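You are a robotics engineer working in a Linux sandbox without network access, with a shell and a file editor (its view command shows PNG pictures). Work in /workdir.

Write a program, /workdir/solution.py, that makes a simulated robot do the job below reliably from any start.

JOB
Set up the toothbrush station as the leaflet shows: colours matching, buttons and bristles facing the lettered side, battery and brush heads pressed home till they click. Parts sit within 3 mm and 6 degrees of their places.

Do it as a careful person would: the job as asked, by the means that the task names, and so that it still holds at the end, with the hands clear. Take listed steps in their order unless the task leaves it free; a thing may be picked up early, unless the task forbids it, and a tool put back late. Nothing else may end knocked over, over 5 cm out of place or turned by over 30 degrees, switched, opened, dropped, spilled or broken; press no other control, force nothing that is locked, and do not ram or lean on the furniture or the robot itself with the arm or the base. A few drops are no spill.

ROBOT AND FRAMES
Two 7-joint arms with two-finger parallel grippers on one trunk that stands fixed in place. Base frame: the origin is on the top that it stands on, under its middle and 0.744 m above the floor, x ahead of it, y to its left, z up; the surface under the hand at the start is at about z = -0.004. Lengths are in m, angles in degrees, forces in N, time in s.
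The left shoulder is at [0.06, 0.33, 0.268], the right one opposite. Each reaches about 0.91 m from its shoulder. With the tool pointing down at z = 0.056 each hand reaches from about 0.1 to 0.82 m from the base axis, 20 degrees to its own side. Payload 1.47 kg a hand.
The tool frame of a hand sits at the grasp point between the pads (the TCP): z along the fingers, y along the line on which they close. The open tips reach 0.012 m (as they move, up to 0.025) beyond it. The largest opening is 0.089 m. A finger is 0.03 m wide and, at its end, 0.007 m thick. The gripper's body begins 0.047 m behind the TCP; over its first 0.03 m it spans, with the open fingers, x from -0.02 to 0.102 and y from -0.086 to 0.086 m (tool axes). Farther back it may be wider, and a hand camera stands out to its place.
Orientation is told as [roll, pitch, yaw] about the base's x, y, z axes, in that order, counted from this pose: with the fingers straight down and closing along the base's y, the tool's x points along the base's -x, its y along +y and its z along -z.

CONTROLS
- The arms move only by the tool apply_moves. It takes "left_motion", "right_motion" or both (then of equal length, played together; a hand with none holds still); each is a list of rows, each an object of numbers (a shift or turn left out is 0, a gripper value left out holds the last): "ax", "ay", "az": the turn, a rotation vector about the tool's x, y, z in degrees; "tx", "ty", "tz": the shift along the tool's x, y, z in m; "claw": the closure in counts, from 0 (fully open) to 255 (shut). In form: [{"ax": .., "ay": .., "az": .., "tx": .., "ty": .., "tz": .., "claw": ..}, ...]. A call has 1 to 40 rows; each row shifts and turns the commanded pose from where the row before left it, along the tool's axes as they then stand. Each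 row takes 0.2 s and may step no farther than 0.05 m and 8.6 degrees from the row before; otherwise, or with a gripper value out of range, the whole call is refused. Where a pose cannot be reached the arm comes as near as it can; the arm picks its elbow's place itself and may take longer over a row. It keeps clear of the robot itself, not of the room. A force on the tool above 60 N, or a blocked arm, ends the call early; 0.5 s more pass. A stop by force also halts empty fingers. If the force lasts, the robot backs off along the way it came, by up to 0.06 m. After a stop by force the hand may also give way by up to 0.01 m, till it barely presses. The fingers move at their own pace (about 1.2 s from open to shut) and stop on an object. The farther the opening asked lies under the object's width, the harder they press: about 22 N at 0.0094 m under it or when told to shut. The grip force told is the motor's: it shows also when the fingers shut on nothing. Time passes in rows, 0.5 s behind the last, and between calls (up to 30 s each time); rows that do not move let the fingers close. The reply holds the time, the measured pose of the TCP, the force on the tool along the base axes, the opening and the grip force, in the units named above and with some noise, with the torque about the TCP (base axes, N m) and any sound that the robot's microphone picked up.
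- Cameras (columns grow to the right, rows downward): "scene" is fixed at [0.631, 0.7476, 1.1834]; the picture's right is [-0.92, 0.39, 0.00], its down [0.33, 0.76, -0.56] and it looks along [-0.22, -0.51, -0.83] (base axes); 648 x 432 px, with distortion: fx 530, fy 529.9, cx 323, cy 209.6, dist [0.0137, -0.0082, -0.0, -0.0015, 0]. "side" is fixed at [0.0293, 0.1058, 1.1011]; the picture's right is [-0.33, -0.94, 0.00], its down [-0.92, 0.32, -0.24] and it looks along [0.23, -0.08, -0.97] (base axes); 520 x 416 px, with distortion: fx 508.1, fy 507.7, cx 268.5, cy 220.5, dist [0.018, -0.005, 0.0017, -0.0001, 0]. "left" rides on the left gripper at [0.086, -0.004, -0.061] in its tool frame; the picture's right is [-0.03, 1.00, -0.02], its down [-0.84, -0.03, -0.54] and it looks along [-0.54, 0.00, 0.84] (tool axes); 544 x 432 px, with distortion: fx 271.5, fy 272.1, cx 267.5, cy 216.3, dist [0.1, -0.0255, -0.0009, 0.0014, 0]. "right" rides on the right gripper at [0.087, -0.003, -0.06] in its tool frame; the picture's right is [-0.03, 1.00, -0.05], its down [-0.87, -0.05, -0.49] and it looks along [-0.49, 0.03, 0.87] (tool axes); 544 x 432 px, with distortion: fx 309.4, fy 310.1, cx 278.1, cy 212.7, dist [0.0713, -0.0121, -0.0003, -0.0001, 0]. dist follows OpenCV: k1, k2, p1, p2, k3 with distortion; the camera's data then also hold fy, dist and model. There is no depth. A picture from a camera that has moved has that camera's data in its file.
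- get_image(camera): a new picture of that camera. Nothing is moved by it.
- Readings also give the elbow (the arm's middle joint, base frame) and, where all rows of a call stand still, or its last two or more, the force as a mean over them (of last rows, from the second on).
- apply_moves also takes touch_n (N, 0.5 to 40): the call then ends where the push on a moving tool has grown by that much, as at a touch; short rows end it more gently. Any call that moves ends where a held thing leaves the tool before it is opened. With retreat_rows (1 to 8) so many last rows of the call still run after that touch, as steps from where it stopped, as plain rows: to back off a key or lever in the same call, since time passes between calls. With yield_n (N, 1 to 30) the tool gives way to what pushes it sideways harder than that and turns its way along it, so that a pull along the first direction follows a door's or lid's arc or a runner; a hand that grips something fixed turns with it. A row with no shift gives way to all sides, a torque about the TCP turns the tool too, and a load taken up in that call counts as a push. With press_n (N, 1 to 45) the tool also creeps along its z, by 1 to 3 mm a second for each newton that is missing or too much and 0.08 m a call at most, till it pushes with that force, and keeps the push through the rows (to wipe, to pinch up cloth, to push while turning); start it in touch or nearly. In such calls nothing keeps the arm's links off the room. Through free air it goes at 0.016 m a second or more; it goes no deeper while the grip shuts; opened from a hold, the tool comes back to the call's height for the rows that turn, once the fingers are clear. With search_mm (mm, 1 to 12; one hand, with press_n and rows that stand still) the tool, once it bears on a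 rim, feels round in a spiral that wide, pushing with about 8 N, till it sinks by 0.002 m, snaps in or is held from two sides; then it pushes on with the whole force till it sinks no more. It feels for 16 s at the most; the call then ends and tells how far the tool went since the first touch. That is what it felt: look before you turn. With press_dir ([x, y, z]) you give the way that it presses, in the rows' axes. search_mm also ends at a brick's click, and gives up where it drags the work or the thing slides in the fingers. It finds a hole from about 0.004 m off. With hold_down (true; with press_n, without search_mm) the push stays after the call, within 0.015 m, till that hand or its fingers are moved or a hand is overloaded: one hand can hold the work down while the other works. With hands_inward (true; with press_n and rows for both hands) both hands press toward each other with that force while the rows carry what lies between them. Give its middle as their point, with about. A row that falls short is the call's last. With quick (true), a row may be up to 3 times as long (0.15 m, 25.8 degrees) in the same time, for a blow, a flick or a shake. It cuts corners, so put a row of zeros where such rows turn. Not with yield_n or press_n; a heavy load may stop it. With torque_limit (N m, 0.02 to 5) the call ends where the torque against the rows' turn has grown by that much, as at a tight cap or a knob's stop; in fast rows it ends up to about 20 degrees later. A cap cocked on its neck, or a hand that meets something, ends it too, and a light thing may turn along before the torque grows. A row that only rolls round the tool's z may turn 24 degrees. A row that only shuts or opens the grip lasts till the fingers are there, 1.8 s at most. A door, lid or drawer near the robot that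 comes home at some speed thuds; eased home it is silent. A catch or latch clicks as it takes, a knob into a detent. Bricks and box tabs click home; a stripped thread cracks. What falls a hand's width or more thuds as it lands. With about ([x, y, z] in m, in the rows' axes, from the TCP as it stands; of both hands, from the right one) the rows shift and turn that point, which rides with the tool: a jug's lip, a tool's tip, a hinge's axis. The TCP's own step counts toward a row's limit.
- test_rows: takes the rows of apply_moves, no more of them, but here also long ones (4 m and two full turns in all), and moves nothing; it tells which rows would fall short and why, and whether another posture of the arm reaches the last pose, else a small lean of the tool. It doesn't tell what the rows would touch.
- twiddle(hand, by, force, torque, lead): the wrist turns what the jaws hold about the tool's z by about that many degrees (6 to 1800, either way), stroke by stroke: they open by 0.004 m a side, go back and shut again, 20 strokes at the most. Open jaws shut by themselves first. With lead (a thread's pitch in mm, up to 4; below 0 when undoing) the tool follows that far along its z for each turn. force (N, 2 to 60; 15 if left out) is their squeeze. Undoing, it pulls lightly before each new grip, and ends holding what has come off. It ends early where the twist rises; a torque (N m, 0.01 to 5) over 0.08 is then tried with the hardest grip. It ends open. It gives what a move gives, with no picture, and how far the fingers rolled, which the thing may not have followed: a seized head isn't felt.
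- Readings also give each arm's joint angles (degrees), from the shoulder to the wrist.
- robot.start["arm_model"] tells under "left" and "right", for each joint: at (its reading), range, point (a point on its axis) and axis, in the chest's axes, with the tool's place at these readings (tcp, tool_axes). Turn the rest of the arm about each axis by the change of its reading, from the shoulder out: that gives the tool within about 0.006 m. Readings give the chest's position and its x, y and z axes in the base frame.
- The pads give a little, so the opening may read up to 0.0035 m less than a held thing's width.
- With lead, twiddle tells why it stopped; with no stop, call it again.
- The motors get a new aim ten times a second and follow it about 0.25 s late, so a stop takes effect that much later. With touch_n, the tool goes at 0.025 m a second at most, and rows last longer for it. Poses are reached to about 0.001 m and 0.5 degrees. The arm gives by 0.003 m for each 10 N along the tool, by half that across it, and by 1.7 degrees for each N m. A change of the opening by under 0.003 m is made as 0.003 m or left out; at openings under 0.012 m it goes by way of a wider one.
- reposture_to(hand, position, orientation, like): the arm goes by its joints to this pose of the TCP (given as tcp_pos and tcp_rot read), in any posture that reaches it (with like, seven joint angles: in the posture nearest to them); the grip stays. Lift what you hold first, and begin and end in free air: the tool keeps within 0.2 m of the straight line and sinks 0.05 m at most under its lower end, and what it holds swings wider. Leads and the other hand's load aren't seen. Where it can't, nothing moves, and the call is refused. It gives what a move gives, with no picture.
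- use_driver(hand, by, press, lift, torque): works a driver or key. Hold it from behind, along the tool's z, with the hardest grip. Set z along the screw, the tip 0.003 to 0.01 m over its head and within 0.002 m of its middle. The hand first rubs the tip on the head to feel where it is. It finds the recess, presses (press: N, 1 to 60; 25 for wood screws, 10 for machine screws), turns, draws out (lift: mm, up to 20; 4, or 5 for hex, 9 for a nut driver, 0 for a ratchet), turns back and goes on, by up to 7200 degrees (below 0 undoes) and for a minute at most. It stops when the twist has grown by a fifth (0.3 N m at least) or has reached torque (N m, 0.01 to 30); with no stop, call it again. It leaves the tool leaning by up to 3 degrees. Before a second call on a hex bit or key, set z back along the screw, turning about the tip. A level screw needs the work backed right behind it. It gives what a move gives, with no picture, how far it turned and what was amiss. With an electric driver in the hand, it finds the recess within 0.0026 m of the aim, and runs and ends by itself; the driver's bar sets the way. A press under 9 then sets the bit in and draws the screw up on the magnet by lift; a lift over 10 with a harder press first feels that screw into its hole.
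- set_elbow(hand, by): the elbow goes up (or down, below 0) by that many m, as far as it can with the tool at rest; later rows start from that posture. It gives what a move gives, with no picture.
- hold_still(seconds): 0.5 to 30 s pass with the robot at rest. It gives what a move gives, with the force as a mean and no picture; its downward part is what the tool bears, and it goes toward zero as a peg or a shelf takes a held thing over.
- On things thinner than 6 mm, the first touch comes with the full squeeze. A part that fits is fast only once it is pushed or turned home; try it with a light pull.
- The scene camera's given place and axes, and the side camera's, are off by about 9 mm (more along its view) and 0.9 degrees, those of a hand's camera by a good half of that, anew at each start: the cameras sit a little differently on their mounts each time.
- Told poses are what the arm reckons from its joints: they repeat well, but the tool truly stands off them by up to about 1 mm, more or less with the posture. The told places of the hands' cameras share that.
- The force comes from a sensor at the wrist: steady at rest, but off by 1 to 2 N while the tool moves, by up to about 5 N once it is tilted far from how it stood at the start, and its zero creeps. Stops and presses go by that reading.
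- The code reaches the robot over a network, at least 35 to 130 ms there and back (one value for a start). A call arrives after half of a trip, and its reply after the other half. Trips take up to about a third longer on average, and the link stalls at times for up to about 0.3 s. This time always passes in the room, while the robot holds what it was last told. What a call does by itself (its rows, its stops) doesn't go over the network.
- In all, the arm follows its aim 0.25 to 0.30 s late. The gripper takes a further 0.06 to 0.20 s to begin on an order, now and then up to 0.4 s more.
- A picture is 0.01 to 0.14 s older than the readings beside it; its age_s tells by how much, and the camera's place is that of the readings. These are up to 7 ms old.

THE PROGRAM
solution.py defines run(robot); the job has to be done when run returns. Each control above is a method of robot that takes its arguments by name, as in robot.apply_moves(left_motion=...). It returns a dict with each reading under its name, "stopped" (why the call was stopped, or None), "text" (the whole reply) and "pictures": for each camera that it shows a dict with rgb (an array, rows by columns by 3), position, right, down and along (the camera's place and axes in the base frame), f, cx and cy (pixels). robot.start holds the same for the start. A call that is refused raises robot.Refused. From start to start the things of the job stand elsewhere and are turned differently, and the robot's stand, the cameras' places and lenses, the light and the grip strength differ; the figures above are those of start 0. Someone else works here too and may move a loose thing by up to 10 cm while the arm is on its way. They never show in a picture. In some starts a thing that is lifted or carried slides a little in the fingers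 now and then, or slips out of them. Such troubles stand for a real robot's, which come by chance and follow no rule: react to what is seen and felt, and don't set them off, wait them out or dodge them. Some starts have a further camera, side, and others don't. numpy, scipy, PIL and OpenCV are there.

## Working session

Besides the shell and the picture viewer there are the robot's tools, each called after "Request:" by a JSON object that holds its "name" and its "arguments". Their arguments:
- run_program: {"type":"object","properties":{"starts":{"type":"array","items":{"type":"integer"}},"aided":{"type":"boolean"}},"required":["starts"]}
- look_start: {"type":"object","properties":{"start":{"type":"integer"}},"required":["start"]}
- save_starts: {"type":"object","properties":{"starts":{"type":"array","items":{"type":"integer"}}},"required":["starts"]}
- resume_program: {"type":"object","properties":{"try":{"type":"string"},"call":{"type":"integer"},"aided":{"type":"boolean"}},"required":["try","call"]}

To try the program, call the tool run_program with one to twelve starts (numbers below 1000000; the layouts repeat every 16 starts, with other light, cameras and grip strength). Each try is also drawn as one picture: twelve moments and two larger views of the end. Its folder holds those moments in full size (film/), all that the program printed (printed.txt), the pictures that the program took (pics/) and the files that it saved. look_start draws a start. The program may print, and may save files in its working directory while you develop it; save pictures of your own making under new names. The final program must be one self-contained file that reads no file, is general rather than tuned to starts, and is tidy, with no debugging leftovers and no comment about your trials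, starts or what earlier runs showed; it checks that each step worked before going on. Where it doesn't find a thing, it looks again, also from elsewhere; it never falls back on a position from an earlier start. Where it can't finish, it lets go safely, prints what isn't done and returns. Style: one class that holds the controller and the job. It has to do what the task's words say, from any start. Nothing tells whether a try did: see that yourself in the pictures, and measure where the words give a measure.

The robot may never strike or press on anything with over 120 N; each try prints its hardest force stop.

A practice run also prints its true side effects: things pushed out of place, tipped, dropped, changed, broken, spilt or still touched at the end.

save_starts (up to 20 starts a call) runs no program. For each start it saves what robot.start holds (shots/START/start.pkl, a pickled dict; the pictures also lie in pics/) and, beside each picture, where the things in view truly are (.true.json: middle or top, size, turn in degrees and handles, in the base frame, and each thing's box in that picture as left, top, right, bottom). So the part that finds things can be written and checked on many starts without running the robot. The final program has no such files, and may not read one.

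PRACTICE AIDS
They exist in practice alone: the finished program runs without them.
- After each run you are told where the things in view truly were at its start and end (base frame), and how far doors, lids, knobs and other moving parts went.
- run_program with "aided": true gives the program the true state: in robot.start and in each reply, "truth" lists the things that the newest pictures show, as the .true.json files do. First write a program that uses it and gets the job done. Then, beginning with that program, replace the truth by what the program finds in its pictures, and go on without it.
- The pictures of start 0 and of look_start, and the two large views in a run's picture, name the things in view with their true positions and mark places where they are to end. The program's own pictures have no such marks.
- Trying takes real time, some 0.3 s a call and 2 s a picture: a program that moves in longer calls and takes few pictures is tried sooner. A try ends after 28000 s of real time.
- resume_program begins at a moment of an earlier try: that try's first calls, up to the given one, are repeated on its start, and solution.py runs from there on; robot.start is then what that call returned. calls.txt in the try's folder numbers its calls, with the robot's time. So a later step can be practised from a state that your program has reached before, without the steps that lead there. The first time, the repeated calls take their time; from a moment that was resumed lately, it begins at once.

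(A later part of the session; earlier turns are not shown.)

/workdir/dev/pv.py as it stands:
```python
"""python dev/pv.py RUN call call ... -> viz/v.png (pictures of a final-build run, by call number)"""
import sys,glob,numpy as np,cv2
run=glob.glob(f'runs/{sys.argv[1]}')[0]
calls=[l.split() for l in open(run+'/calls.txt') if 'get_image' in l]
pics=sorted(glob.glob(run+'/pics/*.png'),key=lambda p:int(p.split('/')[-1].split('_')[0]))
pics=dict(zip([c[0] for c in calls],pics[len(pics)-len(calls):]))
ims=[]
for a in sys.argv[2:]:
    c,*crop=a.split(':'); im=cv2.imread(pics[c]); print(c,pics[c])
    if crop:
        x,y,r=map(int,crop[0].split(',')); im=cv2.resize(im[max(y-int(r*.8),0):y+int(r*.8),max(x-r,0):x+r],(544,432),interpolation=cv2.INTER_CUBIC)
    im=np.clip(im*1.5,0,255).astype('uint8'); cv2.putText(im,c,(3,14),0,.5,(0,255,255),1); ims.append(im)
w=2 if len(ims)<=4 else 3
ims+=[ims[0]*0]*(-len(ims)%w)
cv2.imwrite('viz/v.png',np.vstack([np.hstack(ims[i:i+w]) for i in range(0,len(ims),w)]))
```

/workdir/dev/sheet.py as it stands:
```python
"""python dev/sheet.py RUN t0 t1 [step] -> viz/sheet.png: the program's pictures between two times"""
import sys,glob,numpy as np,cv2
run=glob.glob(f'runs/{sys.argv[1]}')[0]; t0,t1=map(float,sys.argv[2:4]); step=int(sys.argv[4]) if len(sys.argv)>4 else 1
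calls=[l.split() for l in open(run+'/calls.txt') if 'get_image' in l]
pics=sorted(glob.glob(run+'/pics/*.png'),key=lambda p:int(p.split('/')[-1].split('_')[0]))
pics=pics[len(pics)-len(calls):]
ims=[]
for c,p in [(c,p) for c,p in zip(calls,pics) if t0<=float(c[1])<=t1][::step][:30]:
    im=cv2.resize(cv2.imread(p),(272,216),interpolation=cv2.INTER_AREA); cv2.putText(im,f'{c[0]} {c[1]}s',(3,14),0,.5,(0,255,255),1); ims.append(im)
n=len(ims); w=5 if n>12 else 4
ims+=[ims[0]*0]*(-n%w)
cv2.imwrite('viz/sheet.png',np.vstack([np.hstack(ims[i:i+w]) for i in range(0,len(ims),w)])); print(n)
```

```bash
cd /workdir && cat src/g_seeing.py
```

```text
    # ------------------------------------------------------------ seeing

    def viewing(self, point, far, yaw, tilt):
        """The pose of the tool whose camera sees a point from so far, tilted off the vertical."""
        pose = tool_pose((0, 0, 0), yaw, 28 - tilt)
        sight = self.hand.mount[:3, 3] + far * turn("y", -28)[:3, 2]
        return placed(pose, point - apply(pose, sight))

    def look_at(self, point, far, yaw, tilt, thing=None):
        """A view of a point from as near to the wanted place as there is room for."""
        options = np.array(list(itertools.product(
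            far + np.array([0, 0.06, 0.13, 0.22]), yaw + np.arange(-180, 180, 20),
            {tilt, max(tilt - 15, 0), max(tilt - 30, 0), tilt + 15})))
        poses = np.array([self.viewing(point, *option) for option in options])
        room = self.room()
        cost = (np.sum(((options - (far, yaw, tilt)) / (0.12, 60, 22)) ** 2, 1)
                + hand_cost(room, poses, WIDEST, 0.045) + arm_cost(room, self.hand.arm, poses)[0])
        if thing:
            eyes = (poses @ self.hand.mount)[:, None, :3, 3]
            hiding = self.room(thing, self.base, self.things[thing.carrier])
            for along in np.array([-0.5, 0, 0.5]) * thing.length * (lean(thing.pose) > 45):
                target = point + along * thing.pose[:3, 2]
                rays = target + unit(eyes - target) * np.arange(0.03, 0.2, 0.01)[:, None]
                cost += ramp(room_left(hiding, rays, 0).min(1), 0.018, 0.006)
        cost -= cost.min()
        best = self.first_reachable([Record(poses=[pose], cost=cost) for pose, cost in zip(poses, cost)])
        if best is None:
            raise RuntimeError("there is no place to look from")
        self.travel(best.poses[0])
        self.grip(WIDEST)
        return self.look()

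    def uncovered(self, view, thing, pose=None):
        """A view without the other parts: all of them, or those that may hide a part at a pose."""
        clear, eye = view.clear.copy(), view.pose[:2, 3]
        for other in self.others(thing, self.base):
            if pose is None or thing is self.base or (
                    other.name != thing.carrier
                    and np.hypot(*other.pose[:2, 3] - eye) < np.hypot(*pose[:2, 3] - eye) - 0.005):
                blank(view, clear, self.cloud(other)[other.skin[:, 2] >= other.done * other.entry], 2)
        if self.load and self.load.thing is not thing:
            blank(view, clear, apply(view.tool @ self.load.pose, self.load.thing.skin * self.scale), 3)
        return altered(view, clear=clear)

    def deck_view(self, view, thing):
        """A view without what could be taken for a part that has fallen on the station.

        Its plain region is the bare deck.
        """
        view, outside = self.uncovered(view, thing), view.frame.copy()
        blank(view, outside, apply(self.base.pose, skin([DECK_TOP], 1) * self.scale), 0)
        view.plain = view.frame - outside
        for solid in BASE[1:]:
            alike = solid.colour == thing.beacons[0][0].replace("bristles", "green")
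            points = apply(self.base.pose, skin([solid], 0.01) * self.scale)
            blank(view, view.clear if alike else view.plain, points, 0)
        return view

    def company(self, thing, pose):
        """The solids that are joined to a thing at this pose, in its frame."""
        if thing is self.base:
            return []
        solids = [altered(solid, at=solid.at + other.seat) for other in self.parts
                  if other.done and other.carrier == thing.name for solid in other.solids]
        if self.on_seat(thing, pose) and apart(pose, self.seat_of(thing, pose))[0] < 0.005:
            solids += [altered(solid, at=solid.at - thing.seat, backdrop=True)
                       for solid in self.things[thing.carrier].solids]
        return solids

    def fit(self, views, thing, pose, spread, pivot=None, yaw=0.0):
        """Fits a thing to what the others leave in sight; the spread's axes are turned by yaw."""
        frame, solids = turn("z", yaw), thing.solids + self.company(thing, pose)
        turned = [altered(self.uncovered(view, thing, pose), pose=inverse(frame) @ view.pose)
                  for view in views]
        pivot = thing.skin.mean(0) * self.scale if pivot is None else pivot
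        fit = fit_pose(turned, solids, inverse(frame) @ pose, self.scale, spread, pivot)
        keep_fit(self, views, thing, solids, pose, frame @ fit.pose, fit)
        return altered(fit, pose=frame @ fit.pose)

    def overview(self):
        """Views of the whole table."""
        views, offset = [], 0.04 * self.variation
        for name in sorted(SIDES, key=lambda name: name != self.hand.name):
            self.use(name)
            side = SIDES[name]
            for x, y in ((0.24, 0.47), (0.5, 0.45), (0.5, 0.16), (0.21, 0.16)):
                point = np.array([x + abs(offset) / 2, (y + offset) * side, 0])
                self.travel(self.viewing(point, 0.47, -90 * side, 0))
                self.grip(WIDEST)
                views.append(self.look())
        return views

    def base_views(self, sights):
        """Views of the base by both hands; a sight is a point on it, a distance, a yaw and a tilt."""
        views = []
        for name in sorted(SIDES, key=lambda name: name != self.hand.name):
            self.use(name)
            for point, far, yaw, tilt in sights:
                point = apply(self.base.pose, np.array(point) * MM)
                views.append(self.look_at(point, far, yaw * SIDES[name], tilt))
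        return views

    def calibrate_on(self, views, reaches):
        """Finds the base's pose, the kit's size, the table's height and the cameras' true mounts."""
        result = calibrate([self.uncovered(view, self.base) for view in views],
                           self.base.pose, self.scale,
                           {name: hand.correction for name, hand in self.hands.items()}, reaches)
        note("calibration", result.pose[:3, 3], heading(result.pose[:3, 0]).round(1), round(result.scale, 4), round(result.quality, 2), [(untwist(c) * [1e3, 1e3, 1e3, 57.3, 57.3, 57.3]).round(1) for c in result.corrections.values()])
        if result.quality < 0.45:
            raise RuntimeError("the station base is not seen clearly")
        self.base.pose, self.scale, self.level = result.pose, result.scale, result.pose[2, 3]
        for name, correction in result.corrections.items():
            self.hands[name].correction = correction
        for view in views:
            view.pose = view.told @ result.corrections[view.hand]

    def get_ready(self):
        """Surveys the table and calibrates, first from afar and then from near by."""
        for self.hand in self.hands.values():
            self.go(gate(self.hand.aim, 0.4))
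            if not self.reposture(self.parking(self.hand)):
                self.park()
        views = self.overview()
        self.base.pose = find_base(views, self.level)
        if self.base.pose is None:
            raise RuntimeError("the station base is not in sight")
        over = self.base_views([((0, 0, 0), 0.385, -100, 28), ((0, 0, 0), 0.345, -180, 8),
                                ((0, 0, 0), 0.385, -260, 28)])
        self.calibrate_on(views + over, (16, 12, 6, 3))
        self.map_clutter(views + over)
        for thing in sorted(self.parts, key=lambda thing: thing.least):
            thing.pose = self.search(thing, views + over, True)
        self.map_clutter(views + over)
        points = sorted([(-95, 10, 35), (-30, 0, 35), (35, 10, 35)], key=lambda p: -apply(self.base.pose, p)[1])
        near = self.base_views([(points[0], 0.16, -110, 35), (points[1], 0.2, -180, 20),
                                (points[2], 0.16, -250, 35)])
        self.calibrate_on(over + near, (5, 3, 2, 2))
        self.ready = True
        for thing in sorted(self.parts, key=lambda thing: -thing.merit):
            if thing.pose is not None and thing.merit < thing.least + DOUBT and not self.close_in(thing):
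                thing.missed.append(self.middle(thing))
                thing.pose, thing.merit = None, 0.0
        keep_map(self)

    def refit(self, views, thing, spread, starts=()):
        """Corrects the pose of the base or of a seated part, and of all that it carries."""
        fit = best_fit(self.fit(views, thing, pose, spread) for pose in (thing.pose, *starts) if pose is not None)
        if fit.quality > 0.25:
            change = fit.pose @ inverse(thing.pose)
            for other in self.things.values():
                if other.done and thing.name in (other.name, other.carrier, self.things[other.carrier].carrier):
                    other.pose = change @ other.pose

    def resting_places(self, thing, views, region):
        """Each way in which a part may rest: the views to use, the area, the height and the pose."""
        slim = thing.spins == OPPOSITE
        rests = thing.rests[:1] if slim and not thing.fell else thing.rests
        taken = np.vstack([np.zeros(3), *map(self.cloud, self.others(thing, self.base))])
        region = (region & (gaps(self.heights < 0.02) < 0.02) & (GROUND[..., 0] < self.depth) & TABLE
                  & ~footprint(taken, 0.45 * np.ptp(thing.skin[:, :2], axis=0).min()))
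        station = gaps(footprint(self.cloud(self.base), 0.004))
        levels = [(views, region & (station > 0), lift) for lift in thing.lifts]
        if thing.fell and (region & (station == 0)).any():
            bare = [self.deck_view(view, thing) for view in views]
            levels += [(bare, region & (station < 0.03), lift) for lift in LEDGES]
        for (seen, area, lift), rotation in itertools.product(levels, rests):
            if slim and lean(rotation) > 45:  # white rims look much like it
                area = area & (gaps(PLATES | (self.heights > 0.02)) > 0.011)
            elif slim and lift > DECK:
                continue
            floor = self.level + lift * MM * self.scale
            yield seen, area, lift, resting(thing, rotation, self.scale, floor * UP)

    def search(self, thing, views, region, least=0.0):
        """The pose of the best sighting of a part in a region, on the table or the station, or None."""
        best, most = None, max(least, thing.least)
        known = [(spot, -0.09) for spot in thing.missed] + [(spot, DOUBT / 2) for spot in thing.last_seen]
        for seen, area, lift, rest in self.resting_places(thing, views, region):
            lying = lean(rest) > 45
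            if lift in LEDGES and most > thing.least + 1.5 * DOUBT:
                break
            if lying and not thing.fell and thing.spins == ALL_ROUND and most > thing.least + 1.5 * DOUBT:
                break
            if lying:
                odds = -0.04 - 0.05 * (lift >= DECK) - 0.05 * (lift > DECK)
            else:  # a white part has less contrast where it has fallen than on its tray
                odds = 0.1 * (thing.fell and thing.spins == OPPOSITE)
            uneven = lift in LEDGES or (lying and thing.spins != SQUARE)
            for fit in sightings(seen, thing, self.scale, area, rest, uneven):
                middle = self.middle(altered(thing, pose=fit.pose))
                merit = fit.quality + fit.vote + odds
                merit += sum(bonus * ramp(np.linalg.norm(middle - spot), 0.035, 0.012) for spot, bonus in known)
                if merit > most:
                    best, most, thing.merit = fit.pose, merit, merit
                    thing.last_seen = [middle] if merit > thing.least + DOUBT else thing.last_seen
        note("search", thing.name, [v.index for v in views], round(most, 2), show(best))
        return best

    def map_clutter(self, views):
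        """Maps what else stands on the table, from views of all of it."""
        robot = footprint(self.trunk[self.trunk[:, 2] < 0.02], 0.05)
        kit = footprint(np.vstack([self.cloud(thing) for thing in self.others()]), 0.012)
        self.heights = clutter(views, self.level, robot | kit)
        ahead = (np.abs(GROUND - (0.525, 0)) < (0.175, 0.35)).all(2)
        leaflet_foot = GROUND[ahead & (self.heights > 0.02) & (self.heights < 0.1), 0]
        if len(leaflet_foot):  # the wall stands right behind the leaflet
            self.depth = np.clip(np.percentile(leaflet_foot, 20) + 0.17, 0.63, 0.77)
        keep_map(self)

    def close_views(self, thing, farther=0.0):
        """Two near views of a part, from its front if it has one; four if it fell by the station."""
        middle = self.middle(thing)
        far = 0.15 + 0.55 * thing.skin[:, 2].max() + farther
        yaw = heading(-self.hand.aim[:3, 0])
        if len(thing.twins) == 1 and lean(thing.pose) < 45:
            yaws = heading(thing.pose[:3, 1]) + np.array([-35, 35])
        elif thing.mark and thing.mark[2][2] and lean(thing.pose) > 45:
            yaws = heading(thing.pose[:3, 2]) + np.array([0, 180])
        else:
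            yaws = [yaw, yaw - 60 * np.sign(self.read("joint angles")[6]) * self.hand.arm.side]
        sights = [(wanted, 35) for wanted in sorted(yaws, key=lambda wanted: abs(wrap(wanted - yaw)))]
        if thing.fell and self.by_station(thing, 0.03) and not self.on_seat(thing, thing.pose):
            sights += [(yaws[0] + 90, 5), (np.mean(yaws) + 180, 30)]
        return [self.look_at(middle, far, wanted + 20 * self.variation, tilt, thing) for wanted, tilt in sights]

    def check_neighbours(self, views, thing):
        """Searches round a part for others that are in doubt or are no longer where they were."""
        for other in self.undone():
            found = None
            if other is not thing and other.pose is not None and apart(other.pose, thing.pose)[0] < 0.2:
                fit = self.fit(views, other, other.pose, (2, 2, 0, 0, 0, 0))
                if fit.share > 0.8 and fit.quality < 0.25:
                    found = self.search(other, views, footprint(self.cloud(other), 0.15))
            elif other is not thing and other.merit < other.least + DOUBT:
                found = self.search(other, views, footprint(self.cloud(thing), 0.15), other.merit)
            other.pose = other.pose if found is None else found

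    def close_in(self, thing):
        """Finds a loose part from near by; where it has been moved, first from farther off."""
        farther = 0.0
        for index in range(7):
            self.use_nearer(thing.pose[:3, 3])
            before, views = self.cloud(thing), self.close_views(thing, farther)
            if thing.fell and self.by_station(thing, 0.03):
                self.refit(views, self.base, (6, 6, 0, 0, 0, 3))
            found = self.search(thing, views, footprint(before, 0.15 + farther / 2))
            if found is None:
                farther, thing.fell = farther + 0.1, thing.fell or thing.merit > thing.least + DOUBT
                if farther > 0.25:
                    break
                continue
            turned = len(thing.twins) == 1 and lean(found) < 45 and apart(thing.pose, found)[1] > 30
            thing.pose = found
            if not farther and (index > 2 or not turned) and np.hypot(*(self.cloud(thing) - before).mean(0)[:2]) < 0.03:
                thing.merit += DOUBT / 2 * (not thing.last_seen)
                thing.last_seen = [self.middle(thing)]
                self.check_neighbours(views, thing)
                return True
            farther = 0.0
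        return False

    def face_bristles(self, thing):
        """Looks straight at a standing head's bristles, which show best how it is turned."""
        bristles = apply(thing.pose, thing.beacons[0][1] * self.scale)
        view = self.look_at(bristles, 0.135, heading(thing.pose[:3, 1]), 38, thing)
        for _ in range(2):
            fit = self.fit([view], thing, thing.pose, (1, 1, 0, 0, 0, 3))
            thing.pose = fit.pose if fit.quality > 0.3 else thing.pose

    def locate(self, thing):
        """Finds a loose part near where it was, or else anywhere on the table."""
        if thing.pose is not None and self.close_in(thing):
            return
        views = self.overview()
        self.refit(views, self.base, (6, 6, 0, 0, 0, 3), [find_base(views, self.level)])
        thing.pose = self.search(thing, views, ~footprint(np.reshape(thing.missed[-1:], (-1, 3)), 0.03))
        if thing.pose is not None:
            if self.close_in(thing):
                self.map_clutter(views)
                return
            thing.missed.append(self.middle(thing))
        # Next time it is sought between the parts on the station first.
        thing.pose, thing.fell, thing.merit = self.base.pose @ shift(0.08 * self.variation, 0.01), True, 0.0
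        raise RuntimeError(f"the {thing.name} is not in sight")
```

```bash
cd /workdir && cat src/c_vision.py src/b_models.py
```

```text
# ---------------------------------------------------------------- pictures

def camera_pose(picture):
    pose = shift(*picture["position"])
    axes = np.array([picture["right"], picture["down"], picture["along"]], float).T
    pose[:3, :3] = Rotation.from_matrix(axes).as_matrix()
    return pose


def make_view(picture, hand):
    """A picture freed of lens distortion and colour cast, with its camera."""
    rgb = np.asarray(picture["rgb"], np.float32)
    lens = np.array([[picture["f"], 0, picture["cx"]],
                     [0, picture.get("fy", picture["f"]), picture["cy"]], [0, 0, 1]], float)
    maps = cv2.initUndistortRectifyMap(lens, np.array(picture.get("dist", np.zeros(5)), float),
                                       None, lens, rgb.shape[1::-1], cv2.CV_32FC1)
    image = cv2.GaussianBlur(cv2.remap(rgb, *maps, cv2.INTER_CUBIC), (0, 0), 0.6).clip(0, 255)
    frame = cv2.remap(np.ones(rgb.shape[:2], np.uint8), *maps, cv2.INTER_NEAREST)
    frame = cv2.erode(frame, np.ones((7, 7), np.uint8), borderValue=0)
    pixels = cv2.blur(rgb, (5, 5))[::5, ::5].reshape(-1, 3) + 1
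    greys = pixels[(pixels.min(1) > 0.6 * pixels.max(1)) & (pixels.max(1) > 40)]
    if len(greys) > 100:
        image /= np.median(greys / greys.mean(1, keepdims=True), axis=0)
    told = camera_pose(picture)
    return Record(hand=hand, image=image, lens=lens, told=told, pose=told, frame=frame,
                  clear=frame, plain=frame, maps={})


def project(view, points):
    """Pixels and depths of points of the base frame."""
    q = (points - view.pose[:3, 3]) @ view.pose[:3, :3] @ view.lens.T
    return q[..., :2] / np.maximum(q[..., 2:], 1e-3), q[..., 2]


def sample(image, pixels):
    pixels = np.atleast_3d(pixels.T).T.astype(np.float32)
    return cv2.remap(image, pixels[..., 0], pixels[..., 1], cv2.INTER_LINEAR)


def blank(view, mask, points, margin):
    """Clears in a mask what the hull of some points covers."""
    pixels, depths = project(view, points)
    pixels = pixels[depths > 0.01]
    if len(pixels) > 2:
        hull = cv2.convexHull(np.round(pixels).astype(np.int32))
        cv2.fillConvexPoly(mask, hull, 0)
        cv2.polylines(mask, [hull], True, 0, 2 * margin + 1)


def ramp(values, low, high):
    return np.clip((values - low) / (high - low), 0, 1)


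def colour_map(view, colour):
    """How much each pixel is of a colour; for "light" and "dark" only differences count."""
    if colour not in view.maps:
        view.maps[colour] = colour_amounts(view, colour).astype(np.float32)
    return view.maps[colour]


def colour_amounts(view, colour):
    if colour in TINTS:
        tint = view.image @ np.float32(TINTS[colour])
        return ramp(tint - cv2.GaussianBlur(tint, (0, 0), 6).clip(0), 0.25, 1)
    hue, saturation, value = cv2.split(cv2.cvtColor(view.image, cv2.COLOR_RGB2HSV))
    saturation *= value / (value + 8)
    if colour in HUES:
        middle, width, vivid = HUES[colour]
        return ramp(np.abs(wrap(hue - middle)), width + 8, width) * ramp(saturation, vivid / 2, vivid)
    if colour == "white":
        return ramp(saturation, 0.34, 0.2)
    if colour == "black":
        darker = cv2.morphologyEx(colour_map(view, "dark"), cv2.MORPH_TOPHAT, np.ones((75, 75)))
        return (ramp(darker, 0.3, 1.3) * colour_map(view, "white") + colour_map(view, "dim")) / 2
    if colour == "pale":
        lighter = cv2.morphologyEx(colour_map(view, "light"), cv2.MORPH_TOPHAT, np.ones((31, 31)))
        return ramp(lighter, 0.7, 4) * colour_map(view, "white")
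    if colour == "bristles":
        beside = cv2.dilate(colour_map(view, "pale"), np.ones((11, 11)))
        return colour_map(view, "stripe") * (0.3 + 0.7 * beside) * ramp(np.abs(hue - 160), 70, 45)
    if colour in ("table", "dim"):
        return plain_grey(view)[colour == "dim"]
    if colour == "light":
        return 4 * np.log(view.image[..., 1:].mean(2) + 10)
    return -4 * np.log(value + 10)


def plain_grey(view):
    """The table, which is large, smooth and colourless, and the other greys that are no lighter."""
    shade = cv2.GaussianBlur(colour_map(view, "dark"), (0, 0), 0.9)
    edges = cv2.morphologyEx(shade, cv2.MORPH_GRADIENT, np.ones((3, 3)))
    grey = (colour_map(view, "white") > 0.5) & (view.clear > 0)
    smooth = ndimage.binary_erosion(grey & (edges < max(0.25, 3 * np.median(edges))), iterations=2)
    labels, _ = ndimage.label(smooth)
    sizes = np.bincount(labels.ravel(), smooth.ravel())
    shades = np.bincount(labels.ravel(), (shade * smooth).ravel()) / np.maximum(sizes, 1)
    usual = shades[sizes.argmax()]
    table = ((sizes > 0.04 * smooth.size) & (shades > usual - 1.2))[labels]
    table = ndimage.binary_dilation(table, iterations=4)
    return table, ndimage.binary_opening(grey & ~table & (shade > usual - 0.3), iterations=3)


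# ---------------------------------------------------------------- fitting outlines

def border_profiles(view, solids, pose, scale, reach):
    """Looks for colour borders across a thing's expected outline, up to reach (m) to each side."""
    eye = apply(inverse(pose), view.pose[:3, 3]) / scale
    pixel = np.linalg.norm(eye) / view.lens[0, 0]
    points, normals, colours = outline(solids, eye, max(1.2 * MM, 2.5 * pixel))
    points, normals = apply(pose, points * scale), normals @ pose[:3, :3].T
    pixels, depths = project(view, points)
    seen = (depths > 0.02) & (sample(view.clear, pixels)[0] > 0) if len(points) else depths > 0
    if seen.sum() < 6:
        return None
    share = seen.mean()
    points, normals, colours, pixels, depths = (
        a[seen] for a in (points, normals, colours, pixels, depths))
    across = normals @ view.pose[:3, :2]
    gain = view.lens[0, 0] / depths / np.linalg.norm(across, axis=1)
    half = int(np.clip(2 * reach * np.median(gain), 6, 60)) + 4
    lines = pixels[:, None] + unit(across)[:, None] * (np.arange(-half, half + 1) / 2)[:, None]
    rgb = sample(view.image, lines)
    step = np.linalg.norm(rgb[:, :-6] - rgb[:, 6:], axis=2)
    contrast = step / (0.3 * (rgb[:, 3:-3].mean(2) + 10))
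    for colour in set(colours) - {"any"}:
        amount = sample(colour_map(view, colour), lines[colours == colour])
        fall = 1.3 * (amount[:, :-6] - amount[:, 6:])
        contrast[colours == colour] = np.abs(fall) if colour == "dark" else fall
    contrast = (contrast.clip(0, 1) * sample(view.clear, lines)[:, 3:-3])[:, 1:-1]
    slope = np.linalg.norm(rgb[:, 4:-2] - rgb[:, 2:-4], axis=2) + 1e-6
    before, here, after = slope[:, :-2], slope[:, 1:-1], slope[:, 2:]
    peak = (here >= before) & (here > after)
    strength = peak * contrast * (here / ndimage.maximum_filter1d(here, 7, axis=1)) ** 2
    fine = peak * (before - after) / np.minimum(before - 2 * here + after, -1e-6) / 2
    offsets = (np.arange(4 - half, half - 3) + fine) / 2
    return Record(view=view, points=points, pull=normals * gain[:, None], contrast=contrast,
                  strength=strength, offsets=offsets, share=share)


def motion_rows(profile, pivot):
    """How each outline point moves across its border (pixels) with a shift and a turn."""
    return np.hstack([profile.pull, np.cross(profile.points - pivot, profile.pull)])


def nearest_borders(profile, expected, window):
    weights = profile.strength * np.exp(-0.5 * ((profile.offsets - expected[:, None]) / window) ** 2)
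    best = np.arange(len(weights)), weights.argmax(1)
    return profile.offsets[best], weights[best]


def best_guess(profiles, rows, spread):
    """The best of many trial steps, judged by the contrast along the outline."""
    random = np.random.default_rng(0)
    best = np.zeros(len(spread))
    for width in (1.0, 0.3):
        trials = best + width * spread * random.normal(size=(400, len(spread)))
        trials[0] = best
        score = 0.0
        for profile, row in zip(profiles, rows):
            table = np.pad(profile.contrast, ((0, 0), (1, 1)))
            index = np.rint(2 * row @ trials.T).astype(int) + table.shape[1] // 2
            score = score + np.take_along_axis(table, index.clip(0, table.shape[1] - 1), 1).sum(0)
        doubt = np.sum((trials / np.maximum(spread, 1e-9)) ** 2, 1)
        best = trials[np.argmax(score * (1 - 0.004 * doubt))]
    return best


def settle(profiles, rows, spread, step, drift, windows):
    """Least squares onto the nearest borders; drift is how far the fit has left its prior."""
    stiffness = 3.0 / np.maximum(spread, 1e-9) ** 2
    matrix = np.vstack(rows)
    for window in windows:
        found = [nearest_borders(p, row @ step, window) for p, row in zip(profiles, rows)]
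        offsets, weights = (np.concatenate(column) for column in zip(*found))
        weighted = matrix.T * weights / window ** 2
        step = np.linalg.solve(weighted @ matrix + np.diag(stiffness),
                               weighted @ offsets - stiffness * drift)
    return step


def fit_pose(views, solids, pose, scale, spread, pivot=(0, 0, 0), rounds=3):
    """Fits a thing's pose to views. Spread is the doubt along and about the base axes, in mm and
    degrees. The result's quality is the part of the outline that lies on a border."""
    spread = np.r_[np.array(spread[:3]) * MM, np.radians(spread[3:])]
    drift = np.zeros(6)
    for index in range(rounds):
        reach = 2.5 * (spread[:3].max() + 0.02 * spread[3:].max()) if index == 0 else 2 * MM
        profiles = [p for p in (border_profiles(v, solids, pose, scale, reach) for v in views) if p]
        if not profiles:
            return Record(pose=pose, quality=0.0, share=0.0)
        centre = apply(pose, pivot)
        rows = [motion_rows(p, centre) for p in profiles]
        step = best_guess(profiles, rows, spread) if index == 0 else np.zeros(6)
        step = settle(profiles, rows, spread, step, drift, (2.0, 1.4, 1.0, 0.8, 0.8))
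        drift += step
        pose = shift(*centre) @ twist(step) @ shift(*-centre) @ pose
    weights = np.concatenate([nearest_borders(p, r @ step, 1.0)[1] for p, r in zip(profiles, rows)])
    return Record(pose=pose, quality=weights.mean(), share=sum(p.share for p in profiles))


def best_fit(fits):
    return max(fits, key=lambda fit: fit.quality)


def calibrate(views, pose, scale, corrections, reaches):
    """Fits the station base's pose and size together with the errors of both camera mounts."""
    mount = [5 * MM, 5 * MM, 12 * MM] + [np.radians(0.6)] * 3
    spread = np.array([0.01, 0.01, 0.01, 0, 0, 0.05, 0.04] + mount + mount)
    drift = np.zeros(len(spread))
    corrections = dict(corrections)
    for reach in reaches:
        windows = np.maximum(reach * np.array([0.55, 0.45, 0.35, 0.27]), 1.5)
        for view in views:
            view.pose = view.told @ corrections[view.hand]
        profiles = [p for p in (border_profiles(v, BASE, pose, scale, reach * MM) for v in views) if p]
        rows = []
        for profile in profiles:
            camera = profile.view.pose
            own = -motion_rows(profile, camera[:3, 3]) @ np.kron(np.eye(2), camera[:3, :3])
            growth = np.sum(profile.pull * (profile.points - pose[:3, 3]), 1, keepdims=True)
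            rows.append(np.hstack([motion_rows(profile, pose[:3, 3]), growth]
                                  + [own * (profile.view.hand == hand) for hand in SIDES]))
        step = settle(profiles, rows, spread, np.zeros(len(spread)), drift, windows)
        drift += step
        pose = placed(twist(step) @ pose, pose[:3, 3] + step[:3])
        scale *= 1 + step[6]
        for hand, own in zip(SIDES, (step[7:13], step[13:])):
            corrections[hand] = corrections[hand] @ twist(own)
    weights = np.concatenate([nearest_borders(p, r @ step, 1.5)[1] for p, r in zip(profiles, rows)])
    return Record(pose=pose, scale=scale, corrections=corrections, quality=weights.mean())


# ---------------------------------------------------------------- the kit (nominal size, mm)

# Hue, its tolerance and the usual saturation of the kit's colours.
HUES = {"pink": (338, 14, 0.4), "blue": (216, 15, 0.45), "green": (122, 24, 0.45),
        "teal": (177, 15, 0.45), "yellow": (46, 11, 0.7), "orange": (29, 9, 0.6)}
# Mixtures of red, green and blue in which small marks stand out from what is round them.
TINTS = {"stripe": (-0.07, 0.05, 0.02), "lamps": (-0.09, 0.18, -0.09), "print": (0.05, 0, 0)}
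SOCKETS = {"blue": (-110, -25), "pink": (-50, -25), "green": (10, -25)}
DECK = 22
SHOULDER, NECK = 134, 143  # heights on a handle at which its collar and its head sit
BASE = [block("light", (-149.6, 149.6), (-69.8, 69.8), (0, DECK), 7),
        *(lathe(colour, [(DECK, 18.3), (45, 18.3)], at, 14.3) for colour, at in SOCKETS.items()),
        *pocket((-80, 44), 35.9, 11.7, 3.2, (DECK, 34.2)), *pocket((45, 44), 20.7, 8.8, 3.2, (DECK, 34.2)),
        lathe("grey", [(DECK, 15.3), (33, 15.3)], (115, 42), 12.1),
        lathe("grey", [(DECK, 28), (29.2, 28)], (90, -22), 24)]
DECK_TOP = block(UNSEEN, (-143, 143), (-63, 63), (DECK, DECK))
ALL_ROUND = tuple(range(0, 360, 15))
SQUARE = (0, 90, 180, 270)
OPPOSITE = (0, 180)
# How a part may be tipped when it rests: on its foot, its back or a side.
RESTS = [np.eye(4), turn("x", -90), turn("x", -90) @ turn("z", 90)]
LEDGES = (DECK, 34, 45)  # heights on the station on which a fallen part may come to rest


def part(name, solids, beacons, seat, entry, holds, **traits):
    """Describes a part.

    beacons: colours by which it is spotted, with their y and z. seat: its place on its carrier.
    entry: how far it goes in, and how near to the end it has passed all rims.
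    holds: heights for the fingertips, the best first. spins: the sides from which it can be taken.
    twins: the turns that leave it the same. mark: a colour, points and their normal, which tell
    its front or top. lifts: heights of what it may stand on. least: what a sighting must score.
    variants: changes of its pose that leave its outline much alike. length: that of its body.
    """
    points = skin(solids, 4 * MM)
    usual = dict(carrier="base", spins=ALL_ROUND, twins=ALL_ROUND, mark=None, clicks=False, rests=RESTS[:2],
                 lifts=(0,), least=0.72, variants=(), length=points[:, 2].max(),
                 girth=np.ptp(points[:, :2], axis=0).mean())
    return Record(name=name, solids=solids, skin=points, seat=np.array(seat) * MM,
                  beacons=[(colour, np.array([0, y, z]) * MM) for colour, y, z in beacons],
                  entry=entry[0] * MM, inside=entry[1] * MM, holds=np.array(holds) * MM,
                  pose=None, done=False, clicked=False, cramped=False, fell=False, shifts=0, merit=0.0, missed=[],
                  last_seen=[], bumps=[], **{**usual, **traits})


def patch(x, y, z):
    return skin([block(UNSEEN, x, y, z)], 1.5 * MM)


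def make_parts():
    """The parts in the leaflet's order."""
    parts = [
        part("battery", [block("dark", (-34.7, 34.7), (-10.7, 10.7), (0, 34), 1.6)], [("black", 0, 17)],
             (-80, 44, DECK), (12, 11), [20, 24], spins=SQUARE, twins=OPPOSITE, clicks=True, least=0.88,
             rests=RESTS[:3], variants=[shift(x=x * MM) for x in (-16, -8, 8, 16)],
             mark=("lamps", patch((-16, 16), (-3, 3), (34, 34)), (0, 0, 1))),
        part("timer", [lathe("orange", [(0, 11.3), (7.9, 11.3)]),
                       lathe(UNSEEN, [(7.9, 10), (70.7, 10)]),
                       lathe("orange", [(70.7, 11.3), (78.4, 11.3)])], [("orange", 0, 76)],
             (115, 42, DECK), (11, 6), [56], mark=("orange", patch((0, 0), (0, 0), (15, 19)), (0, -1, 0))),
        part("floss", [block("teal", (-19.3, 19.3), (-7.6, 7.6), (0, 45.4), 3.3)], [("teal", 0, 28)],
             (45, 44, DECK), (12, 6.5), [23, 28], spins=SQUARE, twins=OPPOSITE, rests=RESTS[:3],
             variants=[shift(-0.0227, 0, 0.0227) @ turn("y", 90)],
             mark=("print", patch((-12, 12), (-8, -8), (27, 30)), (0, -1, 0))),
        part("cup", [lathe("any", [(0, 23), (74.3, 28)])], [("yellow", 0, 50)],
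             (90, -22, DECK), (7, 4), [54], rests=RESTS[:2] + [turn("x", 180)], least=0.85)]
    for colour, at in SOCKETS.items():
        solids = [lathe(colour, [(0, 13.3), (105, 13.25), (118, 12.6), (128, 11.2), (SHOULDER, 9.5)]),
                  panel(colour, 13.6, 42.3, (24, 112)),
                  lathe("any", [(SHOULDER, 5.3), (NECK, 5.3)]),
                  lathe("any", [(NECK, 2.3), (161, 2.3), (162.4, 1.2)])]
        parts.append(part(f"{colour} handle", solids, [(colour, 0, 120)], (*at, DECK), (23, 12), [96, 102],
                          twins=(0,), length=SHOULDER * MM))
    for colour in SOCKETS:
        parts.append(part(f"{colour} collar", [lathe(colour, [(0, 9.3), (7.8, 9.3)], bore=6.1)],
                          [(colour, 0, 5)], (0, 0, SHOULDER), (28, 5), [2], carrier=f"{colour} handle"))
    for colour in SOCKETS:
        solids = [lathe("any", [(0, 6.8), (20, 6.8), (38, 4.4), (58, 3.4)]),
                  block("any", (-5.4, 5.4), (-2.5, 2.5), (58, 81), 1.5),
                  block("any", (-4.3, 4.3), (-10.5, -2.5), (60, 78), 1),
                  block("stripe", (-1.2, 1.2), (-10.8, -10.4), (60, 78))]
        parts.append(part(f"{colour} handle's head", solids, [("bristles", -7, 76), ("white", 0, 40)],
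                          (0, 0, NECK), (19, 15.5), [57, 71], carrier=f"{colour} handle", spins=OPPOSITE,
                          twins=(0,), clicks=True, least=0.85, rests=RESTS[::2], lifts=(10, 0),
                          variants=[turn("z", roll) for roll in (-90, -30, 30, 90, 150, 180, 210)]))
    return parts


WALL = skin([block(UNSEEN, (0, 0), (-700, 700), (80, 700)),
             *(block(UNSEEN, (-900, 0), (y, y), (80, 700)) for y in (-690, 690))], 0.015)
PARKED_ARM = [(170, 50), (230, 95), (620, 95)]
TRUNK = [lathe(UNSEEN, [(0, 50), (48, 50), (52, 36), (100, 36), (104, 22), (800, 22)], (-4, 0)),
         block(UNSEEN, (-110, 68), (-28, 28), (78, 102)),
         *(lathe(UNSEEN, [(0, 64), (12, 64), (22, 74), (320, 74)], (60, 330 * side)) for side in (-1, 1))]


def levelled(thing):
    """A thing's rotation, made to stand plumb or to lie level."""
    if thing.spins == SQUARE or abs(thing.pose[2, 2]) > 0.7:
        return squared(thing.pose)
    return tipping(unit(UP - thing.pose[2, 2] * thing.pose[:3, 2])) @ placed(thing.pose, (0, 0, 0))


def resting(thing, rotation, scale, spot):
    """The pose of a thing that is turned so and rests with its middle over a spot."""
    points = apply(rotation, thing.skin * scale)
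    middle = (points.min(0) + points.max(0)) / 2
    return shift(*spot) @ shift(-middle[0], -middle[1], -points[:, 2].min()) @ rotation
```

```bash
cd /workdir && python dev/pv.py 037_start110 1135:272,230,130 1137:272,230,130 1197:272,230,130 1199:272,230,130 1126:272,216,130 1188:272,216,130; for c in 1135 1137; do f=$(python dev/pv.py 037_start110 $c | cut -d' ' -f2); cat ${f%.png}.json | tr -d ' \n' | cut -c1-140; echo; done;  python dev/pv.py 037_start110 1135:272,230,130 1137:272,230,130 1126:272,216,130 1197:272,230,130 1199:272,230,130 1188:272,216,130 >/dev/null; grep -h "GAP.*head" runs/03[456]_*/log.txt | awk '{print $NF}' | sort -n | tr '\n' ' '
```

```text
1135 runs/037_start110/pics/1196_right.png
1137 runs/037_start110/pics/1198_right.png
1197 runs/037_start110/pics/1259_right.png
1199 runs/037_start110/pics/1261_right.png
1126 runs/037_start110/pics/1187_right.png
1188 runs/037_start110/pics/1249_right.png
{"position":[0.0986,-0.0534,0.3079],"right":[0.9915,0.1016,-0.0812],"down":[0.1276,-0.6383,0.7591],"along":[0.0254,-0.763,-0.6459],"f":303.7

{"position":[0.0957,-0.0543,0.3078],"right":[0.9915,0.1018,-0.0807],"down":[0.1272,-0.6381,0.7594],"along":[0.0258,-0.7633,-0.6457],"f":303.

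3.6 3.7 3.8 3.8 4.3 4.5 5.0 5.2 5.3 5.5 5.5 5.6 5.8 5.9 6.0 6.2 9.4 9.7 9.7 10.2 10.3 10.5 10.6 10.6 10.7 10.8 10.9 11.0 11.0 11.0 11.0 11.0 11.1 11.1 11.1 11.1 11.3 11.3 11.3 11.4 11.4 11.4 11.4 11.4 11.5 11.5 11.5 11.5 11.5 11.5 11.5 11.5 11.6 11.6 11.6 11.7 11.7 11.8 11.9 11.9 12.0 12.1 12.1 12.1 12.3 12.3 12.5 12.6 12.6 13.7 13.8 14.7 20.2 21.1 21.4 
```

View /workdir/viz/v.png

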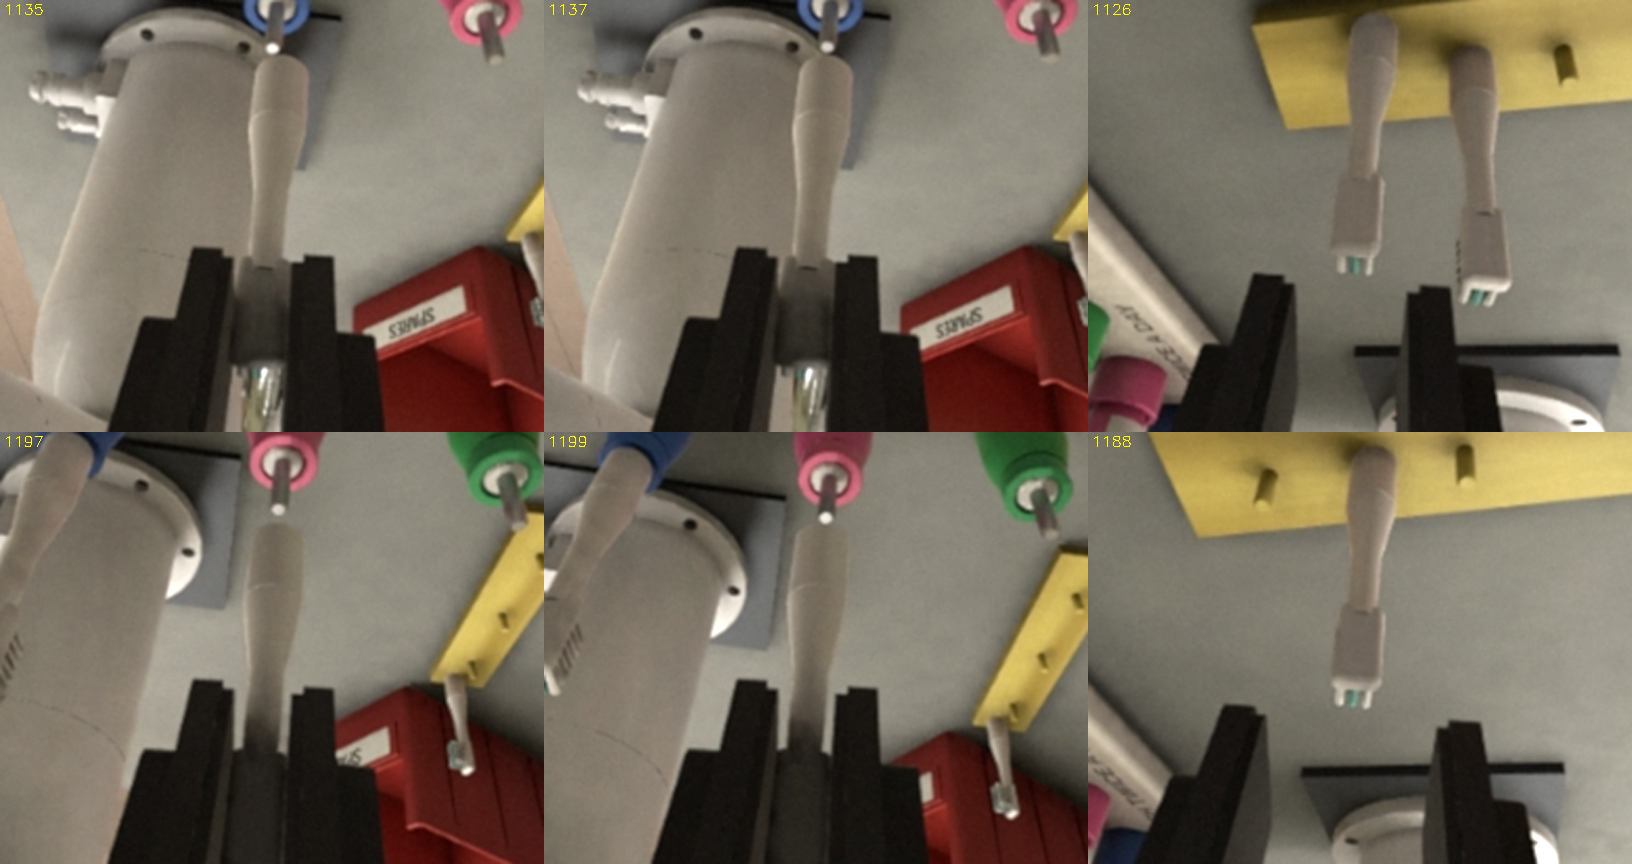

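```bash
cd /workdir && grep get_image runs/037_start105/calls.txt | awk '{printf "%s:%d ", $1, $2}' | cut -c400-1400; python dev/sheet.py 037_start105 700 1000
```

```text
9:589 363:594 372:610 376:613 384:626 393:642 404:658 408:661 412:666 416:675 426:693 435:710 444:722 448:726 452:730 456:739 466:753 475:771 484:786 490:792 494:794 498:798 505:808 516:821 520:825 525:832 529:836 537:851 554:867 558:871 562:875 567:882 572:888 577:892 582:899 589:912 594:919 599:925 603:928 607:934 611:938 615:943 621:950 625:953 629:965 634:969 637:972 640:975 647:982 650:985 655:990 658:993 662:1004 668:1010 672:1013 676:1015 680:1018 684:1020 688:1023 692:1025 696:1028 700:1030 704:1034 708:1036 712:1039 716:1042 723:1053 730:1063 735:1074 740:1081 744:1087 748:1089 752:1092 756:1098 760:1102 764:1106 768:1113 772:1117 775:1122 778:1125 781:1128 784:1131 789:1136 794:1142 797:1145 800:1147 811:1167 816:1182 821:1189 825:1192 829:1196 833:1199 840:1209 845:1217 850:1227 855:1234 859:1238 863:1243 868:1252 875:1262 879:1265 883:1270 887:1272 891:1277 894:1286 899:1292 902:1295 905:1298 910:1303 915:1309 918:1312 921:1316 930:1335 934:1337 938:1342 942:1345 946:1350 95
30
```

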